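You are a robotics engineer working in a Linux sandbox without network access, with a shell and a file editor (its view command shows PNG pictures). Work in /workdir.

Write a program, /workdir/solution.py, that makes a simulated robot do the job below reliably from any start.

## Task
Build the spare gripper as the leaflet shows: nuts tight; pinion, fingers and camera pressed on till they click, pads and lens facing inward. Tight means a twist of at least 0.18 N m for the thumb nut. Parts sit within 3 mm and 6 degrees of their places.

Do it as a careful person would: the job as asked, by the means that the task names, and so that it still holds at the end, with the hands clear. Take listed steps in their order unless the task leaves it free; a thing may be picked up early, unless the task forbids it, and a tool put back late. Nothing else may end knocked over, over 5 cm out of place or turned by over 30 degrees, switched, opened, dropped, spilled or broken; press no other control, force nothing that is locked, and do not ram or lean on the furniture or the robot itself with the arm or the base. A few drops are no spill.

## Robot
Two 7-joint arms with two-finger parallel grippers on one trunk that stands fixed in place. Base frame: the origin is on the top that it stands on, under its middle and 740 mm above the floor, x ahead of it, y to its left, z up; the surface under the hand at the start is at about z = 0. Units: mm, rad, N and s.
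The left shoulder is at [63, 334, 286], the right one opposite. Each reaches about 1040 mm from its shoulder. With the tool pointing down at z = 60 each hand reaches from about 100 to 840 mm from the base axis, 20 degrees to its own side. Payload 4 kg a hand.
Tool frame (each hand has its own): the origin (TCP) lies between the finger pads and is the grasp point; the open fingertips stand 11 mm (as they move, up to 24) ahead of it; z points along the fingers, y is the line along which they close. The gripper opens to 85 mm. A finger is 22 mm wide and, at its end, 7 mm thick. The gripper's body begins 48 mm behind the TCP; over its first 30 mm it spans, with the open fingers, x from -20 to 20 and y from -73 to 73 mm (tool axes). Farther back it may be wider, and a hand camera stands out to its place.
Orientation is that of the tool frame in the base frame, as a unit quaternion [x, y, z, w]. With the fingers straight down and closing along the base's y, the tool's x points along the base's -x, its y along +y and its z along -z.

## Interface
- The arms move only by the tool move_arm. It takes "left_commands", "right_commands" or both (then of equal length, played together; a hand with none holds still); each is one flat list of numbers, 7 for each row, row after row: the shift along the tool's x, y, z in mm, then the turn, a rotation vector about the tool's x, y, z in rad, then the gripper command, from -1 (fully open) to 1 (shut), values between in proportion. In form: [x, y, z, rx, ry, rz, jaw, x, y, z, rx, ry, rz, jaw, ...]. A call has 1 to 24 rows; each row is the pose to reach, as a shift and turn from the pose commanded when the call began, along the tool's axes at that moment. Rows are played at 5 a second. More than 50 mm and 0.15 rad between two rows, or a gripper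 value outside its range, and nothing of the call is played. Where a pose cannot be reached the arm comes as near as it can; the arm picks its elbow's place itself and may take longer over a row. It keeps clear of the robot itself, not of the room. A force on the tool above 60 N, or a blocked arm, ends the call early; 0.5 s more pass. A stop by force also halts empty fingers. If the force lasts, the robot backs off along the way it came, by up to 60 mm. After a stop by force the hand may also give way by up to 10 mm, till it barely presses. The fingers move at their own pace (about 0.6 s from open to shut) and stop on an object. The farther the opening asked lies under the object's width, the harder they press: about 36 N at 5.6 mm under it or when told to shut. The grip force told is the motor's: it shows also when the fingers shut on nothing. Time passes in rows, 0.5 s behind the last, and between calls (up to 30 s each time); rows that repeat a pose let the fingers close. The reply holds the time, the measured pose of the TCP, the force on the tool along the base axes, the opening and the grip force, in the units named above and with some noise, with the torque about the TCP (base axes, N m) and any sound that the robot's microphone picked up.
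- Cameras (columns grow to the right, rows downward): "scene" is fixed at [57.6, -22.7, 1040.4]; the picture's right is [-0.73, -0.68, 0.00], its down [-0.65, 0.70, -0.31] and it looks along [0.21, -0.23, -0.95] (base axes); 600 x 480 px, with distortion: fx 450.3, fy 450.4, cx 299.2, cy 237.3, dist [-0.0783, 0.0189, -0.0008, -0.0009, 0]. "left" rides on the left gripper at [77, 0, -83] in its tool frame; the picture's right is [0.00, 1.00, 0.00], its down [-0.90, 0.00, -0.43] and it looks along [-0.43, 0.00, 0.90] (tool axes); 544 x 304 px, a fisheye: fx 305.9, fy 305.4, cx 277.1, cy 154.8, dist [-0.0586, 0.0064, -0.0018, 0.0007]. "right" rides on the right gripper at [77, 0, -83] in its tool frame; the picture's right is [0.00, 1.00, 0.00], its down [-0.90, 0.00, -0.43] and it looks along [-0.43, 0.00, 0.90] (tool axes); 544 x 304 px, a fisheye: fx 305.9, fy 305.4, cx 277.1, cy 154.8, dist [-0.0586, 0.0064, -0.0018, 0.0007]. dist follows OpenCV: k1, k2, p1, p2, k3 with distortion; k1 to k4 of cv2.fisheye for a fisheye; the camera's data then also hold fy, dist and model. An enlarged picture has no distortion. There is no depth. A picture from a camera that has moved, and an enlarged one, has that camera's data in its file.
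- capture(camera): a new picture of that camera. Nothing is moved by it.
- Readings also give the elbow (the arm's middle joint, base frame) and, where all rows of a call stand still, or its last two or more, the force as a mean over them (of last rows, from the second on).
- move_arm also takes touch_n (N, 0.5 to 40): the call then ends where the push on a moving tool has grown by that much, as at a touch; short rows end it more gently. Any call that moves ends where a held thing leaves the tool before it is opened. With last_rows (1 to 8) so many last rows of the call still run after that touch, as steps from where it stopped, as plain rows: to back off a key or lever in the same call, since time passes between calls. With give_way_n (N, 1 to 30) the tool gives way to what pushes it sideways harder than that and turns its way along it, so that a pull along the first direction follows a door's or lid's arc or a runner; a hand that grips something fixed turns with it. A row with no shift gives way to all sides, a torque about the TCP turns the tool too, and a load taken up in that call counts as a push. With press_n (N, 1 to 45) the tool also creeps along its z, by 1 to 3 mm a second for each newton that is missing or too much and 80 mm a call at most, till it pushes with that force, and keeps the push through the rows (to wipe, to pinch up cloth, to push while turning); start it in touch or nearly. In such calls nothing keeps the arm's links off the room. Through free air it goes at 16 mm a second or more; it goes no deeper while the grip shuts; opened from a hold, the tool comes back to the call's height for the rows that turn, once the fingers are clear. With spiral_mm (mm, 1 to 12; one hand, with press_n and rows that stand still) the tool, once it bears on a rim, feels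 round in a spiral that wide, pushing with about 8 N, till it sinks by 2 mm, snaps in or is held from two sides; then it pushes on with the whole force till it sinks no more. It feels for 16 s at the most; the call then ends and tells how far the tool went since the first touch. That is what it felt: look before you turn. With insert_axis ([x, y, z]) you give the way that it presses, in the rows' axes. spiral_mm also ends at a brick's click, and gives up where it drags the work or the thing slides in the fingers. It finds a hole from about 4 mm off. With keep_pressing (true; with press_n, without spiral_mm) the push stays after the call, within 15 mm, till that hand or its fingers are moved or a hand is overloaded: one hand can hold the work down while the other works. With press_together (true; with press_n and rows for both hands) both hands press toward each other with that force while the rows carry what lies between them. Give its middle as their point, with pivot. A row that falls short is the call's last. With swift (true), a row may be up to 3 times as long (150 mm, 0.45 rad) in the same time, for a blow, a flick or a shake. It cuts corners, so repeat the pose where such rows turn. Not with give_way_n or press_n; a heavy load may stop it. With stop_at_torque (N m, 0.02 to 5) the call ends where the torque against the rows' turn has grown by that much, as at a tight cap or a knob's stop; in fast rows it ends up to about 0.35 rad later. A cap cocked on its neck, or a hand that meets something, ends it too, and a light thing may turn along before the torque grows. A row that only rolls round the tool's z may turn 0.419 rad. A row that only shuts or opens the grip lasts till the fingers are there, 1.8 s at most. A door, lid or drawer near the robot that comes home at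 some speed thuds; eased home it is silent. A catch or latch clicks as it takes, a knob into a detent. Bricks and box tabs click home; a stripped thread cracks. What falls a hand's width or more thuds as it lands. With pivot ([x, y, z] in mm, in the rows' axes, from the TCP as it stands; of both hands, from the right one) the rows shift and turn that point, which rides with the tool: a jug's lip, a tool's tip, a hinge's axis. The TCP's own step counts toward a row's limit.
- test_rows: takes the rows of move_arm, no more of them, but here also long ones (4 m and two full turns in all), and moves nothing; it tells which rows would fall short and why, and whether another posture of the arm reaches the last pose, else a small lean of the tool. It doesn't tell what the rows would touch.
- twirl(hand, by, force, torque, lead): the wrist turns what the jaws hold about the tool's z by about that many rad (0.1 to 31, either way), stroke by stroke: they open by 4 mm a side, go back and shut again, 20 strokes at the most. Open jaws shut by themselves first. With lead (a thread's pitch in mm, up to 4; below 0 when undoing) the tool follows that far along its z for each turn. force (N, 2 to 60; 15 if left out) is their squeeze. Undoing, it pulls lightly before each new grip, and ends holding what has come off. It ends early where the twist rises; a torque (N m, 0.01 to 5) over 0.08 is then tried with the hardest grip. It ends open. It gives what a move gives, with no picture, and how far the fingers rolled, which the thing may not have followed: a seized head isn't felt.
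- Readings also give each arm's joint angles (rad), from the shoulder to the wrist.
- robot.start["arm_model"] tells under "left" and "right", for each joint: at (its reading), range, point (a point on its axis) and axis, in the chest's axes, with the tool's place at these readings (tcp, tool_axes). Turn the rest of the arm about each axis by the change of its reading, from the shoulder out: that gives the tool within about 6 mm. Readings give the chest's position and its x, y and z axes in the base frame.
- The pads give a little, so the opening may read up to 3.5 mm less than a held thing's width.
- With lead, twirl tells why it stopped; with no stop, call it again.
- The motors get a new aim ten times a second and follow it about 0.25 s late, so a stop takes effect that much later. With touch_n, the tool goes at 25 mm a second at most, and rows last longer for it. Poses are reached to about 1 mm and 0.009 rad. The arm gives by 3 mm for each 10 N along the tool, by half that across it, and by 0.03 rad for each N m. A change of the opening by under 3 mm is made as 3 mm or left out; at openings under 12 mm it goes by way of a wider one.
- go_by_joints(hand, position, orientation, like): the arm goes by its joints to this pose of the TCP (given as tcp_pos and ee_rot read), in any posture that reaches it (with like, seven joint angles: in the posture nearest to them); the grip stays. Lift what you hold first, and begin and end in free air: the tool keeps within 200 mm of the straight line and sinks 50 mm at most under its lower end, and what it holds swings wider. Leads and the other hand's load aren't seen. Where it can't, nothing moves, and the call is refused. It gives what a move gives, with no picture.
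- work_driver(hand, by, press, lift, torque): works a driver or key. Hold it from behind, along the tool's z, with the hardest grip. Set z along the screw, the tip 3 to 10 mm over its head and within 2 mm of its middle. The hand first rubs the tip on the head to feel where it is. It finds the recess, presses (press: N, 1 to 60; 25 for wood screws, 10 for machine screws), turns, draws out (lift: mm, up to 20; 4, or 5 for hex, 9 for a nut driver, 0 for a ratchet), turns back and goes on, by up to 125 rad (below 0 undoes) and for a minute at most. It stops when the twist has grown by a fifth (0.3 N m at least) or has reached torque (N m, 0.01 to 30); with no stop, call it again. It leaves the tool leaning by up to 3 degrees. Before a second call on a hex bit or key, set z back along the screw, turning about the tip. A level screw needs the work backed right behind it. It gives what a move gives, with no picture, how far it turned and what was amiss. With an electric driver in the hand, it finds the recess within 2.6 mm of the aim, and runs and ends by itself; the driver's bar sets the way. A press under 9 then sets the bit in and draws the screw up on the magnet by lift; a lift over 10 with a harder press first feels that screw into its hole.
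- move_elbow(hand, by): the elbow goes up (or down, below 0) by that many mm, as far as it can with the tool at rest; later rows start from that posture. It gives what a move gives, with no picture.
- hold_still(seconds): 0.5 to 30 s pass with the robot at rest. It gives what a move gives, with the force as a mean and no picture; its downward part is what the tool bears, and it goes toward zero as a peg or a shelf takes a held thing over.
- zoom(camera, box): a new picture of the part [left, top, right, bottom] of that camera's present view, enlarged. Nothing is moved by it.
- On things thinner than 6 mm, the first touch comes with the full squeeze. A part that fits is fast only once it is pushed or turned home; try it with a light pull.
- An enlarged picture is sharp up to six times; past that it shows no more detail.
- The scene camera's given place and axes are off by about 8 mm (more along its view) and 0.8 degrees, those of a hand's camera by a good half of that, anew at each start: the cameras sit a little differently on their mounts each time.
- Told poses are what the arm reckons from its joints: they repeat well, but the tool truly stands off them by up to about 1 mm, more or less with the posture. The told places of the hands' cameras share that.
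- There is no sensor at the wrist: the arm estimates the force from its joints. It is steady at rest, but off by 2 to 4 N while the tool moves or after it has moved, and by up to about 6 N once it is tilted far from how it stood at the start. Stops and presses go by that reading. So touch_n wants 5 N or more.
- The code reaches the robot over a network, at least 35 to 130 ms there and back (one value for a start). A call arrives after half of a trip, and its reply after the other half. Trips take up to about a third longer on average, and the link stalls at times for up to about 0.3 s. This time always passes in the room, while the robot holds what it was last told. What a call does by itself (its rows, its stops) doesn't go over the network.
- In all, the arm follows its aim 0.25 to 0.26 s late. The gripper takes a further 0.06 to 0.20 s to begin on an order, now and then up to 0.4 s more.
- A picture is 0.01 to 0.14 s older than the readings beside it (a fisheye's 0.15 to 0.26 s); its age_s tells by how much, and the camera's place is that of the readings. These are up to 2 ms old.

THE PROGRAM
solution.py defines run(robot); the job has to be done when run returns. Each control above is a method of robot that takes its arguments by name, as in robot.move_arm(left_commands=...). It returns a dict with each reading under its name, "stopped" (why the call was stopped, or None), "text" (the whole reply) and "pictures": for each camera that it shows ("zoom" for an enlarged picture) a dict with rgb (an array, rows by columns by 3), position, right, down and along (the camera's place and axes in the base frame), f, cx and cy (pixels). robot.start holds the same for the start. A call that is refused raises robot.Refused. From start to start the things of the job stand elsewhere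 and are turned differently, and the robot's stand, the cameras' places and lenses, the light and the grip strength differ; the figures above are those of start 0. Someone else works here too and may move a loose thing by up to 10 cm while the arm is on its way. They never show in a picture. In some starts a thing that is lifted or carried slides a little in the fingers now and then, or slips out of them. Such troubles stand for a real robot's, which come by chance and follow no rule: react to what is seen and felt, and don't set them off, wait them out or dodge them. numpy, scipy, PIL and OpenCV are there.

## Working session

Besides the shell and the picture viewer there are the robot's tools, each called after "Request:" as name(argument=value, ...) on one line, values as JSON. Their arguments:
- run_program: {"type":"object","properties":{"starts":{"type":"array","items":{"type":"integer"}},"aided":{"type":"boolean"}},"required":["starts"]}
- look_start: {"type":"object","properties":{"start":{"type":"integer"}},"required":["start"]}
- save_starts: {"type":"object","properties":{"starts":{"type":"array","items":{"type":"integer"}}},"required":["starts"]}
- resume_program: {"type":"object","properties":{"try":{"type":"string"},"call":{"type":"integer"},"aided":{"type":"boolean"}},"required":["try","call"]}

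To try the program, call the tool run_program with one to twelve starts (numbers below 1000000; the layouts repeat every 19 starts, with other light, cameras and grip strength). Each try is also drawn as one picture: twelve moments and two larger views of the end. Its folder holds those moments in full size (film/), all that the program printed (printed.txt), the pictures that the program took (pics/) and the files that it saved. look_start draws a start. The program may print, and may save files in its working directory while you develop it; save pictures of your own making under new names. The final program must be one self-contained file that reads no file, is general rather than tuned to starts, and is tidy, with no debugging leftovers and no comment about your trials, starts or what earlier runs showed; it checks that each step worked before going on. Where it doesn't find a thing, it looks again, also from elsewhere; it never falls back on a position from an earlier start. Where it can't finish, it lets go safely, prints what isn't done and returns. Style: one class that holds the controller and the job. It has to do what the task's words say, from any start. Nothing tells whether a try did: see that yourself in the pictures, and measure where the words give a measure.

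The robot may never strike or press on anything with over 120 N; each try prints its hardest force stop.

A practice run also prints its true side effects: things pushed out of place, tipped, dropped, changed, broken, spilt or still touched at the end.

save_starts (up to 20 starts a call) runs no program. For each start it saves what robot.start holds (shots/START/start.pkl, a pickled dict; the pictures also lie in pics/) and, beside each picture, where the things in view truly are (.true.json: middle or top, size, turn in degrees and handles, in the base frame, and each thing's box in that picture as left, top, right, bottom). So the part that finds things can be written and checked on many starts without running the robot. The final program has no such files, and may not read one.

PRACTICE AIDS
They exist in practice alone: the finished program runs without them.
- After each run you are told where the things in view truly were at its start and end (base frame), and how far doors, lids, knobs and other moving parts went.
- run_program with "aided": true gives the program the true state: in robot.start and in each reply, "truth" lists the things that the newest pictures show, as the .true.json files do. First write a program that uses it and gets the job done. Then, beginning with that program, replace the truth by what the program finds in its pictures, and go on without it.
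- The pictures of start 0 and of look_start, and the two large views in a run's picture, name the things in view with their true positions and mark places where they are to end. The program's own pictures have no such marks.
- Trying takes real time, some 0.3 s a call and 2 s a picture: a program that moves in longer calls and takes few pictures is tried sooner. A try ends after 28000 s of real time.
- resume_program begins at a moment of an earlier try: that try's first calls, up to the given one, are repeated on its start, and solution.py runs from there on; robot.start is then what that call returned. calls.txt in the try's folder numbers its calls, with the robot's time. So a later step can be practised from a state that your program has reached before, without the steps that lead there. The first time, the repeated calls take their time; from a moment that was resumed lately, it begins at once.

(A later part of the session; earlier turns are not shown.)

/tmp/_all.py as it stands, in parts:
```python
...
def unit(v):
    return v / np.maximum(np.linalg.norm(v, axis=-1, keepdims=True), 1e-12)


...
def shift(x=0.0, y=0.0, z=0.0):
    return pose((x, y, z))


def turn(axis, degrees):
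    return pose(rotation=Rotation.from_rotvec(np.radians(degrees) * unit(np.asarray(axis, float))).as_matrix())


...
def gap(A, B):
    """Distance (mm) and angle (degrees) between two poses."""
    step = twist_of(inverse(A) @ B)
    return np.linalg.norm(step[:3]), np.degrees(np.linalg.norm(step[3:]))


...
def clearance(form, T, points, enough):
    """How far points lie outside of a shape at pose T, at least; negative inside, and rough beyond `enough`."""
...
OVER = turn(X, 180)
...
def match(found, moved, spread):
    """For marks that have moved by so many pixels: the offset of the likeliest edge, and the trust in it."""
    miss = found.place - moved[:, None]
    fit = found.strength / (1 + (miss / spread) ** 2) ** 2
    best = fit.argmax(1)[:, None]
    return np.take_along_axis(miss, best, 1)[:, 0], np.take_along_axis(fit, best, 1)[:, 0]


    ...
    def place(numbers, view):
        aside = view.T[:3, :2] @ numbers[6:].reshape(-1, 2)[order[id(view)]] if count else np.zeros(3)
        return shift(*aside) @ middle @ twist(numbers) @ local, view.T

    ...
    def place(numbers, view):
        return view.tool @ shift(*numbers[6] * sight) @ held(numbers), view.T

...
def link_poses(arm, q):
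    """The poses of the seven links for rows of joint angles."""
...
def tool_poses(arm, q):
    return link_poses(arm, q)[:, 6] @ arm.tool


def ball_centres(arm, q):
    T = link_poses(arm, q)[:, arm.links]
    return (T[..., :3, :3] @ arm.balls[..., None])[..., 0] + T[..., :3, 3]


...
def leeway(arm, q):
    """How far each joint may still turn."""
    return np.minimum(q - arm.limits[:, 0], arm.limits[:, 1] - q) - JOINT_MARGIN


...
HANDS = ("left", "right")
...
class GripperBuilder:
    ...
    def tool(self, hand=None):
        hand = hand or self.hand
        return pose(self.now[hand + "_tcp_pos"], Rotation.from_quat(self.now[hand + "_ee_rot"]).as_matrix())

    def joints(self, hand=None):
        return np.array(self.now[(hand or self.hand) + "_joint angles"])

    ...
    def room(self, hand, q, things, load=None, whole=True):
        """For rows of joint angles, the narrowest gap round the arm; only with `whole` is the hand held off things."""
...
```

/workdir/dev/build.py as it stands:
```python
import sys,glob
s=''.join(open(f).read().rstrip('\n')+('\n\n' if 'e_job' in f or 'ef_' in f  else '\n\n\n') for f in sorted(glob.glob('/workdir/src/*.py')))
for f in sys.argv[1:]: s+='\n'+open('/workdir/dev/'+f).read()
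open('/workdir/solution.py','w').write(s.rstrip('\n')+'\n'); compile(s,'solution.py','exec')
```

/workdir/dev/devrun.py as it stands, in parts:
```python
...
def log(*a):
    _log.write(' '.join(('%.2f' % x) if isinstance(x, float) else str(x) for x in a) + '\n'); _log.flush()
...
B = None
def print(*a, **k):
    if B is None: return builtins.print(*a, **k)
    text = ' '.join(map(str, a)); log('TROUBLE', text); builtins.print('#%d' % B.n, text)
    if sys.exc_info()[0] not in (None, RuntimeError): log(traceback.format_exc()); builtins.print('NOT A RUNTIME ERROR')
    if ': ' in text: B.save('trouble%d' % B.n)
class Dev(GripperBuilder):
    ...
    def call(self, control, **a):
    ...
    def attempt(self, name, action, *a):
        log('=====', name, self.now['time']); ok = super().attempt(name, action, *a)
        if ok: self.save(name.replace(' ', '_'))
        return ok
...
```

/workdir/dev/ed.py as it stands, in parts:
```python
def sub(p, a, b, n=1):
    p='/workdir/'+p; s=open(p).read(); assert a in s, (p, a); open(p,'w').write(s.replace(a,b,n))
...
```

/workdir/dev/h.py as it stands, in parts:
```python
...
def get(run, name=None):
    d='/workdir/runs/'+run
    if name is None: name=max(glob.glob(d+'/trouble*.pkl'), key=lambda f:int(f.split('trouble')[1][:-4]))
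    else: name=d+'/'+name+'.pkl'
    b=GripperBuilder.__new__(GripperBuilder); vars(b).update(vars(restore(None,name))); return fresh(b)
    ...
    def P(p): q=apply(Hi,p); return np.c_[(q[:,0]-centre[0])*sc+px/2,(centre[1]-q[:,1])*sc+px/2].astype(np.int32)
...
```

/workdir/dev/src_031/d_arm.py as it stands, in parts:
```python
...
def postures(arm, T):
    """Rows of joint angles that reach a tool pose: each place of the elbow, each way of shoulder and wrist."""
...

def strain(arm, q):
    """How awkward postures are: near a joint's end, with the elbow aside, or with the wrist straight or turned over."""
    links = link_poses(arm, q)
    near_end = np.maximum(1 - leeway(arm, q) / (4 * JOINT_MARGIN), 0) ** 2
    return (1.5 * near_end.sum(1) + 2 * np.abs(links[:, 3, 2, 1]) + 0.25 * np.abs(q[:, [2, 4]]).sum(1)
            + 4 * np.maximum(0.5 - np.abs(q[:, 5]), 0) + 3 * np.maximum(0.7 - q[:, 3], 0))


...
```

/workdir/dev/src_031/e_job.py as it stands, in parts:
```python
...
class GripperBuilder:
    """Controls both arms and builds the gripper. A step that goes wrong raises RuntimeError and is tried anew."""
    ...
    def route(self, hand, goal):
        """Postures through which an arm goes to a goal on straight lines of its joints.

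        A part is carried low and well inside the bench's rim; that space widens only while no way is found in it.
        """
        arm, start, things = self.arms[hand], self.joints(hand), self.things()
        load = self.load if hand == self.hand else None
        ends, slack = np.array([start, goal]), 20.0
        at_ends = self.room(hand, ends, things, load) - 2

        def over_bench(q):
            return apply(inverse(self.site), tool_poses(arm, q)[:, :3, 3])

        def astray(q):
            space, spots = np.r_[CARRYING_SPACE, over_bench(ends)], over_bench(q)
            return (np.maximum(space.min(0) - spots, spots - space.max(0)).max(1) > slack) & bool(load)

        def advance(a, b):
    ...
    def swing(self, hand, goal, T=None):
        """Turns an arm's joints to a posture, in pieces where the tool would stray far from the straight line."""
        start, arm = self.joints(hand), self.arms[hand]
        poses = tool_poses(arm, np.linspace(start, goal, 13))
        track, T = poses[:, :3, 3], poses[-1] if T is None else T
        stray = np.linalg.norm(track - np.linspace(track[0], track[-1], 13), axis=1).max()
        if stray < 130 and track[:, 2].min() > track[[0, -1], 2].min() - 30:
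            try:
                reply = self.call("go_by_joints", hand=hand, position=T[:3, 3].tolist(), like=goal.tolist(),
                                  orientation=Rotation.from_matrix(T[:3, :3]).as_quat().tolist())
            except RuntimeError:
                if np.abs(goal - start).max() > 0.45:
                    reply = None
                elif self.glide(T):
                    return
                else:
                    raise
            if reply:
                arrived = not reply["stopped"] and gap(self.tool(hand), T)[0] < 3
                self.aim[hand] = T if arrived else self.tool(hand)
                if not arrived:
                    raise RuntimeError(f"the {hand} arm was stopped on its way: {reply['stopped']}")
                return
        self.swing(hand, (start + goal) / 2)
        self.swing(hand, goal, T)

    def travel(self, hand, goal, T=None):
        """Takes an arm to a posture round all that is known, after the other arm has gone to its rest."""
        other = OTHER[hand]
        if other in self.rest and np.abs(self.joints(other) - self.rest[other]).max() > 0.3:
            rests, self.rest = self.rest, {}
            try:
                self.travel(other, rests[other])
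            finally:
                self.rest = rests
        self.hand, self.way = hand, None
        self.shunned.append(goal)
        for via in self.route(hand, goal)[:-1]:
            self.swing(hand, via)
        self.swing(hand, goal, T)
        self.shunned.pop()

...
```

```bash
cd /workdir; cat > /tmp/t2.py <<'E'
exec(open('/workdir/dev/h.py').read())
import re
tot=0
for d in sorted(glob.glob('/workdir/runs/03[01]_start*')):
    run=os.path.basename(d)
    b=get(run,'getting_ready'); b.parts=[]; b.load=None
    things=[t for t in b.things()]
    last={}; prev=None
    out=[]
    for l in open(d+'/log.txt'):
        m=re.match(r'  #(\d+) [\d.]+ (\w+) ([lr]) ',l)
        if not m: continue
        h={'l':'left','r':'right'}[m[3]]
        if m[2]!='go_by':
            if m[2]!='hold_': last.pop(h,None)
            continue
        q=np.array([float(v) for v in re.findall(r'\[([^\]]*)\]',l)[3].split()])
        tot+=1
        qs=np.linspace(last[h],q,12) if h in last else q[None]
        arm=b.arms[h]; c=ball_centres(arm,qs)
        g=min((clearance(t.form,t.T,c[:,3:11],110)-arm.radii[3:11]).min() for t in things+b.stand)
        sw=abs(link_poses(arm,q[None])[0,3,2,1])
        if g<8 or sw>.6: out.append('#%s%s g%.0f sw%.2f'%(m[1],m[3],g,sw))
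        last[h]=q
    print(run,*out)
print(tot)
E
python /tmp/t2.py; grep -n "MARGIN =\|MARGIN," src/*.py | head -3; grep -h "leant" runs/0[23]*/log.txt | wc -l; grep -l "leant" runs/0[23]*/log.txt
```

```text
030_start100
030_start101
030_start102
030_start103
030_start104 #67r g-30 sw0.61 #68r g41 sw0.68 #69r g-8 sw0.57
030_start105 #609l g32 sw0.64
030_start106 #198r g100 sw0.88
030_start95
030_start96
030_start97
030_start98 #634r g30 sw0.67
030_start99
031_start107 #39l g-8 sw0.74 #40l g-20 sw0.66
031_start108 #22l g65 sw0.69
031_start109
031_start110
031_start111
031_start112 #114r g-0 sw0.07
031_start113
031_start114
031_start115
031_start116
031_start117
031_start118
3366
src/d_arm.py:11:JOINT_MARGIN = np.array([0.12, 0.1, 0.12, 0.035, 0.12, 0.07, 0.14])
src/e_job.py:53:MARGIN = 14.0
6
runs/031_start107/log.txt
runs/032_start107/log.txt
```

```bash
cd /workdir; grep -n "#6[5-9] \|#70 \|route" runs/030_start104/log.txt | sed 's/F \[.*g [0-9.]* //' | cut -c1-200 | head; cat > dev/x2.py <<'E'
def main(robot):
    b = Dev(robot); b.attempt('getting ready', b.get_ready); b.attempt('clear', b.withdraw)
    rec = []; rng = np.random.default_rng(1)
    for hand in HANDS:
        arm = b.arms[hand]; b.hand = hand; things = b.things()
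        for k in range(130):
            start = b.joints(hand)
            for _ in range(300):
                q = start + rng.choice([.25, .5]) * rng.normal(size=7)
                T = tool_poses(arm, q[None])[0]; qs = np.linspace(start, q, 14); tr = tool_poses(arm, qs)[:, :3, 3]
                if (leeway(arm, q[None]) > 0).all() and q[3] > .4 and T[2, 2] < 0 and 330 < T[2, 3] < 620 and b.room(hand, qs[3:], things).min() > 28 and np.linalg.norm(tr - np.linspace(tr[0], tr[-1], 14), axis=1).max() < 130 and tr[:, 2].min() > tr[[0, -1], 2].min() - 30: break
            else:
                log('stuck'); b.attempt('clear', b.withdraw); b.hand = hand; continue
            try: b.call('go_by_joints', hand=hand, position=T[:3, 3].tolist(), like=q.tolist(), orientation=Rotation.from_matrix(T[:3, :3]).as_quat().tolist())
            except RuntimeError as e: rec.append((hand, start, q, None, str(e))); continue
            rec.append((hand, start, q, b.joints(hand), b.now['stopped']))
            b.aim[hand] = b.tool(hand)
        b.attempt('clear', b.withdraw)
    pickle.dump(rec, open('rec.pkl', 'wb'))
E
python dev/build.py devrun.py x2.py
```

```text
60:  #66 102.20 go_by r  [-351.16 -337.99  325.51] lean 19 [ 2.09  0.06 -0.32  1.8  -0.14  1.    1.06] 
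61:  #67 122.70 go_by r  [  41.34 -292.25  558.84] lean 81 [-0.58  0.78  2.09  1.89  0.78  2.05 -0.18] 
62:  #68 124.90 go_by r  [ 171.89 -447.75  486.93] lean 80 [-0.13  0.75  1.54  1.74  0.59  1.84  0.18] 
63:  #69 127.10 go_by r  [ 408.55 -298.32  337.31] lean 64 [0.31 0.74 1.   1.58 0.41 1.61 0.57] 
64:  #70 129.30 go_by r  [311.6   93.16 192.47] lean 35 [0.75 0.73 0.46 1.42 0.22 1.38 0.96] 
```

Request:
run_program(starts=[0,5], aided=true)

```text
start 0: the program ran to its end; ended at 690 s after 325 calls; force stops 0; side effects: none; picture: runs/033_start0/film.png
truly, at the start (base frame, mm): servo motor middle [138.0, -155.0, 26.0], turned -90.0 degrees; toothed rack middle [440.0, -404.0, 16.0], turned -98.0 degrees; toothed rack middle [387.0, -90.0, 20.0], turned 56.0 degrees; slotted cover middle [337.0, -360.0, 21.0], turned -90.0 degrees; camera bracket middle [257.0, -410.0, 47.0], turned -90.0 degrees; thumb nut middle [101.0, 81.0, 8.0], turned -44.0 degrees; gripper finger middle [191.0, -482.0, 13.0], turned -150.0 degrees; thumb nut middle [69.0, -137.0, 8.0], turned -160.0 degrees; gripper finger middle [265.0, -324.0, 16.0], turned 143.0 degrees; brass pinion middle [378.0, 61.0, 9.0], turned 134.0 degrees; wrist camera middle [424.0, -261.0, 15.0], turned -161.0 degrees; gripper leaflet middle [586.0, -92.0, 133.0], turned -97.0 degrees; small peg board middle [262.0, 191.0, 79.0], turned 180.0 degrees; gripper housing middle [249.0, -170.0, 47.0], turned -90.0 degrees
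truly, at the end (base frame, mm): servo motor middle [138.0, -155.0, 26.0], turned -90.0 degrees; toothed rack middle [440.0, -404.0, 16.0], turned -98.0 degrees; toothed rack middle [387.0, -90.0, 20.0], turned 56.0 degrees; slotted cover middle [337.0, -360.0, 21.0], turned -90.0 degrees; camera bracket middle [257.0, -410.0, 47.0], turned -90.0 degrees; thumb nut middle [101.0, 81.0, 8.0], turned -44.0 degrees; gripper finger middle [191.0, -482.0, 13.0], turned -150.0 degrees; thumb nut middle [69.0, -137.0, 8.0], turned -160.0 degrees; gripper finger middle [265.0, -324.0, 16.0], turned 143.0 degrees; brass pinion middle [378.0, 61.0, 9.0], turned 134.0 degrees; wrist camera middle [424.0, -261.0, 15.0], turned -161.0 degrees; stand foot middle [246.0, 450.0, 21.0], turned -90.0 degrees; small peg board middle [262.0, 191.0, 79.0], turned 180.0 degrees; hexagon plug middle [301.0, 298.0, 18.0], turned -90.0 degrees; hexagon plug middle [301.0, 238.0, 18.0], turned -90.0 degrees; hexagon plug middle [211.0, 298.0, 18.0], turned -90.0 degrees

start 5: the program ran to its end; ended at 799 s after 372 calls; force stops 0; side effects: none; picture: runs/033_start5/film.png
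truly, at the start (base frame, mm): servo motor middle [225.0, -158.0, 29.0], turned -106.0 degrees; toothed rack middle [381.0, -181.0, 16.0], turned -80.0 degrees; toothed rack middle [359.0, -470.0, 17.0], turned -45.0 degrees; slotted cover middle [267.0, -669.0, 21.0], turned -98.0 degrees; camera bracket middle [207.0, -710.0, 47.0], turned -90.0 degrees; thumb nut middle [378.0, -322.0, 8.0], turned -86.0 degrees; gripper finger middle [-4.0, -667.0, 10.0], turned -7.0 degrees; thumb nut middle [22.0, -503.0, 8.0], turned -150.0 degrees; gripper finger middle [172.0, -303.0, 16.0], turned 154.0 degrees; brass pinion middle [59.0, -413.0, 5.0], turned -27.0 degrees; wrist camera middle [376.0, -590.0, 15.0], turned -91.0 degrees; stand leaflet middle [641.0, 150.0, 133.0], turned -90.0 degrees; small peg board middle [212.0, -109.0, 79.0], turned 180.0 degrees; hexagon plug middle [251.0, -62.0, 18.0], turned -90.0 degrees; hexagon plug middle [251.0, -2.0, 18.0], turned -90.0 degrees; gripper housing middle [199.0, -470.0, 47.0], turned -90.0 degrees
truly, at the end (base frame, mm): servo motor middle [225.0, -158.0, 29.0], turned -106.0 degrees; toothed rack middle [381.0, -181.0, 16.0], turned -80.0 degrees; toothed rack middle [359.0, -470.0, 17.0], turned -45.0 degrees; slotted cover middle [267.0, -669.0, 21.0], turned -98.0 degrees; camera bracket middle [207.0, -710.0, 47.0], turned -90.0 degrees; thumb nut middle [378.0, -322.0, 8.0], turned -86.0 degrees; gripper finger middle [-4.0, -667.0, 10.0], turned -7.0 degrees; thumb nut middle [22.0, -503.0, 8.0], turned -150.0 degrees; gripper finger middle [172.0, -303.0, 16.0], turned 154.0 degrees; brass pinion middle [59.0, -413.0, 5.0], turned -27.0 degrees; wrist camera middle [376.0, -590.0, 15.0], turned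 -91.0 degrees; stand gusset middle [262.0, 415.0, 59.0], turned -90.0 degrees; stand gusset middle [152.0, 415.0, 59.0], turned -90.0 degrees; stand upright middle [215.0, 363.0, 13.0], turned -90.0 degrees; stand upright middle [210.0, 304.0, 13.0], turned -90.0 degrees; stand foot middle [196.0, 150.0, 21.0], turned -90.0 degrees
```

```bash
cd /workdir; cat > /tmp/t3.py <<'E'
exec(open('/workdir/dev/h.py').read())
R=[]
for run in ('033_start0','033_start5'):
    b=get(run,'getting_ready')
    for hand,start,q,got,st in pickle.load(open('/workdir/runs/%s/rec.pkl'%run,'rb')):
        arm=b.arms[hand]
        def swv(q):
            L=link_poses(arm,q[None])[0]; e=L[3,:3,3]-arm.shoulder; w=L[5,:3,3]-arm.shoulder; a=unit(w); up=unit(Z-a[2]*a); o=e-(e@a)*a
            return np.degrees(np.arctan2(o@np.cross(a,up),o@up))
        if got is None: print('REF',hand,round(swv(start)),round(swv(q)),st[:150]); continue
        d=np.linalg.norm(ball_centres(arm,q[None])-ball_centres(arm,got[None]),axis=2)[0,:11].max()
        c=ball_centres(arm,q[None]); 
        mast=min((clearance(t.form,t.T,c[:,3:],200)-arm.radii[3:]).min() for t in b.stand)
        R.append((d,swv(start),swv(q),swv(got),np.abs(q-got).max(),mast,leeway(arm,q[None]).min(),c[0,4,2]))
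        if d>25 or st: print(hand,np.round(R[-1],1),np.round(q,2),np.round(got,2),st)
R=np.array(R); print(len(R))
for lo,hi in ((0,15),(15,30),(30,45),(45,60),(60,75),(75,90),(90,180)):
    m=(np.abs(R[:,2])>=lo)&(np.abs(R[:,2])<hi)
    if m.any(): print(lo,hi,m.sum(),np.round(np.percentile(R[m,0],[50,90,100]),1))
E
python /tmp/t3.py
```

```text
REF left -119 -153 go_by_joints was refused: it found no way there; nothing moved
left [ 176.2   70.5 -108.6  -75.4    0.5  190.1    0.3  528.6] [ 0.21 -0.96  0.36  2.24 -0.62  0.6   0.44] [-0.3  -0.8   0.42  2.25 -1.08  1.04  0.95] None
left [ 241.3  -77.2 -112.3  -57.2    0.7  219.8    0.7  538. ] [ 0.08 -0.94  0.55  1.66 -0.15  1.3   0.6 ] [-0.61 -0.56  0.78  1.67 -0.78  1.66  1.3 ] None
left [ 25.4  25.1  62.8  58.    0.1  66.2   0.4 604.4] [-0.75 -0.7  -0.92  2.06  1.52 -0.39 -2.54] [-0.7  -0.65 -0.94  2.06  1.55 -0.3  -2.54] None
left [ 25.9  64.1  80.8  76.3   0.1 119.7   0.1 543.6] [-0.36 -0.9  -0.79  2.37  1.62  0.03 -2.15] [-0.3  -0.86 -0.81  2.37  1.6   0.11 -2.13] None
left [ 42.3 103.4  91.2  83.4   0.1  85.8   0.2 509.6] [-0.3  -1.   -0.79  2.16  1.58 -0.61 -2.73] [-0.22 -0.92 -0.84  2.15  1.62 -0.48 -2.74] None
left [ 25.  -28.1 -67.  -61.8   0.1 100.    0.2 612.3] [-0.4   0.7  -2.04  1.63  2.71 -1.43 -1.87] [-0.45  0.65 -2.    1.63  2.65 -1.47 -1.81] None
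right [303.6  17.  163.9 102.7   0.8 202.3   0.5 422.5] [ 0.17 -1.24  0.15  2.03  1.22  1.46  1.39] [-0.62 -0.98  0.57  2.04  0.42  0.68  2.17] None
left [ 71.3 113.5  97.4  82.7   0.2  72.8   0.7 522.3] [ 0.3  -0.96 -0.75  1.82  0.17  1.17  0.06] [ 0.45 -0.84 -0.85  1.82  0.38  1.23 -0.17] None
left [161.8  82.7 109.5  79.5   0.5 130.2   0.2 476.2] [ 0.46 -1.09 -0.56  2.26  0.54  0.82  0.19] [ 0.83 -0.86 -0.71  2.26  0.88  1.16 -0.28] None
left [596.3  78.7 127.9 -67.9   2.5 188.4   0.4 447.8] [ 0.32 -1.17 -0.43  2.07  0.86  1.39 -0.61] [-1.75 -0.75  0.76  2.1  -1.    1.87  1.89] None
left [  32.9 -105.3  -94.9 -101.2    0.1  114.2    0.3  520.3] [-2.48 -0.99  0.78  1.95 -0.78  1.67  2.17] [-2.41 -1.04  0.74  1.94 -0.74  1.6   2.09] None
left [  39.5  -99.6 -102.6 -110.1    0.1  138.4    0.   552.7] [-2.89 -0.89  0.3   2.14 -0.81  1.62  1.66] [-2.78 -0.92  0.29  2.14 -0.78  1.53  1.58] None
left [  36.5 -110.1  -95.8 -101.     0.1  140.8    0.1  569.3] [-2.87 -0.83  0.2   2.13 -0.72  1.35  1.75] [-2.75 -0.85  0.2   2.13 -0.66  1.27  1.66] None
left [  38.6 -101.   124.6  117.3    0.1  181.3    0.2  441.2] [-2.65 -1.19 -0.5   2.01 -1.1   1.77  1.73] [-2.57 -1.14 -0.56  2.01 -1.07  1.66  1.67] None
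left [ 31.9  79.8  79.1  72.5   0.1 145.8   0.1 570.6] [-2.14 -0.82 -0.53  2.23 -1.71  1.91  1.73] [-2.06 -0.78 -0.54  2.23 -1.69  1.82  1.75] None
left [ 33.   72.5  71.3  64.3   0.1 142.4   0.5 589.6] [-1.77 -0.75 -1.09  1.66 -1.97  1.48  2.29] [-1.71 -0.68 -1.16  1.66 -1.91  1.38  2.34] None
left [ 45.6   9.4  27.7  36.4   0.1 152.5   0.  680.8] [-0.62 -0.34 -1.03  2.12  1.08  1.95  0.31] [-0.75 -0.43 -1.05  2.13  1.07  1.83  0.38] None
REF left 21 138 go_by_joints was refused: it found no way there; nothing moved
right [ 238.4  -62.6 -119.6  -62.3    0.8  195.6    0.6  295.1] [ 0.99  1.54  2.22  1.57 -0.24  1.39 -0.41] [ 1.12  0.97  1.45  1.58  0.5   1.46 -1.2 ] None
518
0 15 252 [ 2.5  7.6 23.4]
15 30 91 [ 4.5 10.1 45.6]
30 45 52 [ 4.8 15.1 24.8]
45 60 40 [ 4.9 13.5 21.1]
60 75 27 [ 7.4 24.1 33. ]
75 90 21 [ 6.8 19.6 31.9]
90 180 35 [ 14.3 213.5 596.3]
```

```bash
cd /workdir; cat dev/ed.py; cat dev/t_route.py; cat dev/t_carry.py; sed -n 1,56p src/e_job.py
```

```text
def sub(p, a, b, n=1):
    p='/workdir/'+p; s=open(p).read(); assert a in s, (p, a); open(p,'w').write(s.replace(a,b,n))
def cut(p, a, b, new):
    p='/workdir/'+p; s=open(p).read(); i=s.index(a); j=s.index(b,i+1) if b else len(s); open(p,'w').write(s[:i]+new+s[j:])
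exec(open('/workdir/dev/h.py').read())
old={}; src=open('/tmp/e_job_old.py').read(); i=src.index('    def route('); j=src.index('    def swing(')
import textwrap; exec(textwrap.dedent(src[i:j]),globals(),old)
def trial(b,hand,goal,f):
    t=time.process_time()
    try: r=f(b,hand,goal); P=np.array([b.joints(hand)]+r); L=np.abs(np.diff(P,axis=0)).max(1).sum(); return len(r),round(L,1),round(time.process_time()-t,1)
    except RuntimeError: return None
for t in (405,413,426,428,438):
    b=get('027_start60','trouble%d'%t); print(t,[trial(b,'left',b.goal_q,GripperBuilder.route) for _ in range(6)])
rng=np.random.default_rng(0)
for run in ('027_start60','027_start59','027_start69'):
    b=get(run,'getting_ready'); A=[];B=[]
    for hand in HANDS:
        Q=[]
        while len(Q)<16:
            T=b.site@shift(rng.uniform(-330,380),rng.uniform(-230,200),rng.uniform(100,200))@turn(Z,rng.uniform(0,360))@turn(Y,rng.uniform(0,45))@turn(Z,rng.uniform(0,360))@OVER
            q=postures(b.arms[hand],T)
            if len(q): q=q[b.room(hand,q,b.things())>18]
            if len(q): Q.append(q[strain(b.arms[hand],q).argmin()])
        for a,g in zip(Q,Q[1:]):
            b.now[hand+'_joint angles']=a; A.append(trial(b,hand,g,GripperBuilder.route)); B.append(trial(b,hand,g,old['route']))
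    for R in (A,B): print(run,'fails',R.count(None),np.mean([r for r in R if r],0),np.max([r for r in R if r],0))
exec(open('/workdir/dev/h.py').read())
import re
from multiprocessing import Pool
def cases(run):
    L=open(run+'/log.txt').read().split('\n'); out=[]; state=None; cur=None; lastq=None
    for i,l in enumerate(L):
        m=re.match(r'SAVED (\S+(?: [a-z]+)?) call',l)
        if m and not m[1].startswith(('noplan','trouble')): state=m[1].replace(' ','_')
        m=re.match(r'  #(\d+) ([\d.]+) go_by (\w) .* g [\d.]+ \[(.*?)\]',l)
        if m: lastq=np.array([float(x) for x in m[4].split()]); hand={'l':'left','r':'right'}[m[3]]
        if l.startswith('load') and cur is None and 'move_' in L[i-1]: cur=[lastq]; n=int(l.split()[1])
        elif cur is not None and m: cur.append(lastq)
        elif cur is not None and l.startswith(('load','TROUBLE')):
            if l.startswith('load'):
                f=glob.glob(run+'/f%03d_load_*.v'%n)[0]; v=load_v(f)
                out.append(dict(run=run.split('/')[-1],state=state,hand=hand,path=[v.joints[hand]]+cur[1:],name=f[:-2].split('_')[-1],grip=inverse(v.fit)@v.tool,T=v.fit,n=n))
            cur=None
    return out
def strays(b,hand,path):
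    q=np.concatenate([np.linspace(a,c,20) for a,c in zip(path,path[1:])]); p=apply(inverse(b.site),tool_poses(b.arms[hand],q)[:,:3,3]); e=p[[0,-1]]
    return np.array([min(e[:,1].min(),-190)-p[:,1].min(), p[:,1].max()-max(e[:,1].max(),240), min(e[:,0].min(),-300)-p[:,0].min(), p[:,2].max()-max(e[:,2].max(),200)]), p[:,1].min(), np.linalg.norm(np.diff(p,axis=0),axis=1).sum()
def job(c):
    b=get(c['run'],c['state']); kind=KINDS[c['name']]; hand=c['hand']
    if not b.loose(kind): return None
    part=min(b.loose(kind),key=lambda p:np.linalg.norm(p.T[:2,3]-c['T'][:2,3])); b.hand=hand; b.load=Record(part=part,grip=c['grip'],width=20)
    b.now[hand+'_joint angles']=list(c['path'][0]); old=strays(b,hand,c['path'])
    if old[0].max()<25: return None
    t=time.process_time()
    try: path=[c['path'][0]]+b.route(hand,c['path'][-1]); new=strays(b,hand,path)
    except RuntimeError: new=None
    return c['run'],c['n'],c['name'],old,new,time.process_time()-t,len(path) if new else 0
if __name__=='__main__':
  with Pool(2) as p:
    C=sum(p.map(cases,sorted(sum([glob.glob('/workdir/runs/%s_*'%n) for n in ('027','029','030')],[]))),[])
    R=[r for r in p.map(job,C,1) if r]
  print(len(C),len(R),'cpu',np.percentile([r[5] for r in R],[50,90,100]),'len',np.mean([r[3][2] for r in R]),np.mean([r[4][2] for r in R if r[4]]))
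  for r in R:
    if not r[4] or r[4][0].max()>50 or r[5]>8: print(r[0],r[1],r[2],r[3][0].round(),'->',r[4] and r[4][0].round(),r[4] and '%.0f'%r[4][1],'cpu %.1f'%r[5],r[6])
# ---------------------------------------------------------------- grips

@lru_cache(maxsize=None)
def grips(name):
    """The ways to hold a kind of part: the tool's pose in the part's frame, the width, and a cost."""
    kind, found = KINDS[name], {}
    for order, place in enumerate(kind.holds):
        for (rank, skew, depth), pitch, side in itertools.product(place.offsets, np.arange(-180, 180, 7.5), (0, 180)):
            T = place.T @ turn(Y, pitch) @ shift(skew, 0, depth - tip(place.width)) @ turn(Z, side)
            x, y, z = apply(inverse(T), kind.form.beads).T
            bite = np.minimum(tip(place.width) - z, 13 - np.abs(x))[np.abs(np.abs(y) - place.width / 2) < 1].max()
            key = min(map(tuple, (np.array(kind.alike) @ T).round(1).reshape(-1, 16)))
            if bite > 4 and key not in found:
                cost = 0.3 * order + 0.25 * rank + abs(skew) / 25 + 0.1 * max(9 - bite, 0) ** 2
                clear = apart(hand_shape(place.width + 4), T, [Record(form=kind.form, T=np.eye(4))]) > 0.5
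                found[key] = clear and Record(T=T, width=place.width, cost=cost)
    return [grip for grip in found.values() if grip]


def lean(T):
    """Degrees by which a tool leans from pointing straight down."""
    return float(np.degrees(np.arccos(np.clip(-T[2, 2], -1, 1))))


def upward(T):
    """The direction nearest to straight up in which open jaws slide off what stands between them."""
    return unit(Z - T[2, 1] * T[:3, 1])


def lean_cost(T, weight):
    return weight * lean(T) * (1 + lean(T) / 50)


def among(thing, things):
    return any(thing is other for other in things)


def clash(a, b):
    """Whether two parts would lie in each other."""
    return np.linalg.norm(apply(a.T, a.form.middle) - apply(b.T, b.form.middle)) < 10 or apart(a.form, a.T, [b]) < -4


def upright(kind, T):
    """How nearly a part stands the right way up, from -1 to 1."""
    return max((T @ same)[2, 2] for same in kind.alike)


HANDS = ("left", "right")
OTHER = {"left": "right", "right": "left"}
LOW_THINGS = Record(form=shape([(box(-1200, 1200, -1200, 1200, -50, 36), "unknown")]), T=np.eye(4))
CARRYING_SPACE = box(-300, 460, -190, 240, 0, 200)
OPEN = 85.0
MARGIN = 14.0
MOST_LEAN = 62.0
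TIGHT_TORQUE = 0.35
ATTEMPTS = 8
```

```bash
cd /workdir; cp -r src dev/src_033; python - <<'E'
exec(open('/workdir/dev/ed.py').read())
sub('src/d_arm.py','''def strain(arm, q):''','''def elbow_turn(arm, q):
    """Degrees by which the elbow is swung from its highest place."""
    elbow, wrist = (link_poses(arm, q)[:, link, :3, 3] - arm.shoulder for link in (3, 5))
    cos = (unit(np.cross(elbow, wrist)) * unit(np.cross(Z, wrist))).sum(1)
    return np.degrees(np.arccos(np.clip(cos, -1, 1)))


def unlike(arm, q, other):
    """Whether an arm stands clearly elsewhere in two postures."""
    return np.linalg.norm(np.subtract(*ball_centres(arm, np.array([q, other]))), axis=1).max() > 60


def strain(arm, q):''')
sub('src/e_job.py','''        """Postures through which an arm goes to a goal on straight lines of its joints.

        A part''','''        """Postures through which an arm goes to a goal on straight lines of its joints, with its elbow up.

        A part''')
sub('src/e_job.py','''        at_ends = self.room(hand, ends, things, load) - 2
''','''        at_ends, most_turn = self.room(hand, ends, things, load) - 2, max(*elbow_turn(arm, ends) + 10, 70)
''')
sub('src/e_job.py','''            return (np.maximum(space.min(0) - spots, spots - space.max(0)).max(1) > slack) & bool(load)
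''','''            outside = np.maximum(space.min(0) - spots, spots - space.max(0)).max(1) > slack
            return outside & bool(load) | (elbow_turn(arm, q) > most_turn)
''')
sub('src/e_job.py','''                arrived = not reply["stopped"] and gap(self.tool(hand), T)[0] < 3
                self.aim[hand] = T if arrived else self.tool(hand)
                if not arrived:
                    raise RuntimeError(f"the {hand} arm was stopped on its way: {reply['stopped']}")
''','''                arrived = not reply["stopped"] and gap(self.tool(hand), T)[0] < 3
                self.aim[hand] = T if arrived else self.tool(hand)
                if not arrived or unlike(arm, self.joints(hand), goal):
                    raise RuntimeError(f"the {hand} arm did not come to its posture (stopped: {reply['stopped']})")
''')
sub('src/e_job.py','''np.abs(self.joints(other) - self.rest[other]).max() > 0.3:''','''unlike(self.arms[other], self.joints(other), self.rest[other]):''')
E
cp dev/src_033/e_job.py /tmp/e_job_old.py
cat > dev/t_route.py <<'E'
exec(open('/workdir/dev/h.py').read())
from multiprocessing import Pool
old={}; src=open('/tmp/e_job_old.py').read(); i=src.index('    def route('); j=src.index('    def swing(')
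import textwrap; exec(textwrap.dedent(src[i:j]),globals(),old)
def trial(b,hand,goal,f):
    t=time.process_time()
    try:
        r=f(b,hand,goal); P=np.array([b.joints(hand)]+r); L=np.abs(np.diff(P,axis=0)).max(1).sum()
        q=np.concatenate([np.linspace(a,c,12) for a,c in zip(P,P[1:])])
        return len(r),round(L,1),round(time.process_time()-t,1),round(elbow_turn(b.arms[hand],q).max())
    except RuntimeError: return None
def job(run):
    rng=np.random.default_rng(0)
    b=get(run,'getting_ready'); A=[];B=[]
    for hand in HANDS:
        Q=[b.rest[hand]]
        for _ in range(400):
            T=b.site@shift(rng.uniform(-330,380),rng.uniform(-230,200),rng.uniform(100,300))@turn(Z,rng.uniform(0,360))@turn(Y,rng.uniform(0,45))@turn(Z,rng.uniform(0,360))@OVER
            q=postures(b.arms[hand],T)
            if len(q): q=q[b.room(hand,q,b.things())>18]
            if len(q): Q.append(q[strain(b.arms[hand],q).argmin()])
            if len(Q)%3==0: Q.append(b.rest[hand])
            if len(Q)>9: break
        for a,g in zip(Q,Q[1:]):
            b.now[hand+'_joint angles']=a; A.append(trial(b,hand,g,GripperBuilder.route)); B.append(trial(b,hand,g,old['route']))
    return run+''.join('\n  fails %d %s %s'%(R.count(None),np.mean([r for r in R if r],0),np.max([r for r in R if r],0)) for R in (A,B))
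if __name__=='__main__':
    with Pool(2) as p:
        for r in p.imap(job,['030_start%d'%n for n in range(95,107)]+['031_start%d'%n for n in range(107,114)]): builtins.print(r,flush=True)
E
nproc; timeout 570 python dev/t_route.py
```

```text
2
030_start95
  fails 0 [ 1.22  2.    0.01 14.56] [ 3.   4.1  0.1 39. ]
  fails 0 [ 1.22  2.    0.02 14.67] [ 3.   4.1  0.1 39. ]
030_start96
  fails 0 [ 1.39  2.49  0.09 24.28] [ 3.   5.3  0.5 48. ]
  fails 0 [ 1.5   2.44  0.09 24.22] [ 3.   5.3  0.3 46. ]
030_start97
  fails 0 [ 1.11  2.11  0.   28.28] [ 2.  5.  0. 57.]
  fails 0 [ 1.11  2.11  0.   28.28] [ 2.  5.  0. 57.]
030_start98
  fails 0 [ 1.06  1.75  0.01 16.78] [ 2.   4.1  0.1 39. ]
  fails 0 [ 1.06  1.75  0.   16.83] [ 2.   4.1  0.  39. ]
030_start99
  fails 0 [ 1.44  2.49  0.08 23.89] [ 3.   5.3  0.4 41. ]
  fails 0 [ 1.5   2.43  0.09 24.22] [ 3.   5.3  0.4 46. ]
030_start100
  fails 0 [1.11 1.86 0.01 5.67] [ 3.   2.8  0.1 26. ]
  fails 0 [1.11 1.84 0.01 5.67] [ 3.   2.8  0.1 26. ]
030_start101
  fails 0 [ 1.11  2.11  0.   28.28] [ 2.  5.  0. 57.]
  fails 0 [ 1.11  2.1   0.   28.28] [ 2.  5.  0. 57.]
030_start102
  fails 0 [ 1.06  1.75  0.   16.78] [ 2.   4.1  0.  39. ]
  fails 0 [ 1.06  1.74  0.   16.83] [ 2.   4.1  0.  39. ]
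030_start103
  fails 0 [ 1.44  2.49  0.08 24.56] [ 3.   5.3  0.5 48. ]
  fails 0 [ 1.5   2.46  0.09 24.28] [ 3.   5.3  0.4 46. ]
030_start104
  fails 0 [ 1.11  2.11  0.01 28.28] [ 2.   5.   0.1 57. ]
  fails 0 [ 1.11  2.1   0.   28.28] [ 2.  5.  0. 57.]
030_start105
  fails 0 [ 1.67  2.3   0.1  31.06] [ 5.   3.4  0.6 65. ]
  fails 0 [ 1.67  2.27  0.07 27.11] [ 3.   3.4  0.3 57. ]
030_start106
  fails 0 [1.06 2.01 0.01 3.83] [ 2.   4.3  0.2 22. ]
  fails 0 [1.06 2.01 0.01 3.83] [ 2.   4.3  0.2 22. ]
031_start107
  fails 0 [ 1.    1.82  0.   18.11] [ 1.  3.  0. 41.]
  fails 0 [ 1.    1.82  0.   18.11] [ 1.  3.  0. 41.]
031_start108
  fails 0 [ 1.11  2.11  0.01 28.28] [ 2.   5.   0.1 57. ]
  fails 0 [ 1.17  2.11  0.01 28.28] [ 3.   5.   0.1 57. ]
031_start109
  fails 0 [ 1.39  2.5   0.11 24.33] [ 3.   5.3  0.5 48. ]
  fails 0 [ 1.44  2.42  0.08 24.22] [ 3.   5.3  0.4 46. ]
031_start110
  fails 0 [ 1.11  2.11  0.   28.28] [ 2.  5.  0. 57.]
  fails 0 [ 1.11  2.1   0.01 28.28] [ 2.   5.   0.1 57. ]
031_start111
  fails 0 [ 1.39  2.48  0.14 23.89] [ 3.   5.3  1.2 41. ]
  fails 0 [ 1.39  2.46  0.09 24.17] [ 3.   5.3  0.5 44. ]
031_start112
  fails 0 [ 1.83  2.3   0.46 31.78] [ 6.   3.9  5.6 67. ]
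  fails 0 [ 1.56  2.51  0.21 35.22] [  4.    6.3   1.5 139. ]
031_start113
  fails 0 [ 1.11  2.11  0.01 28.28] [ 2.   5.   0.1 57. ]
  fails 0 [ 1.11  2.1   0.01 28.44] [ 2.   5.   0.1 57. ]
```

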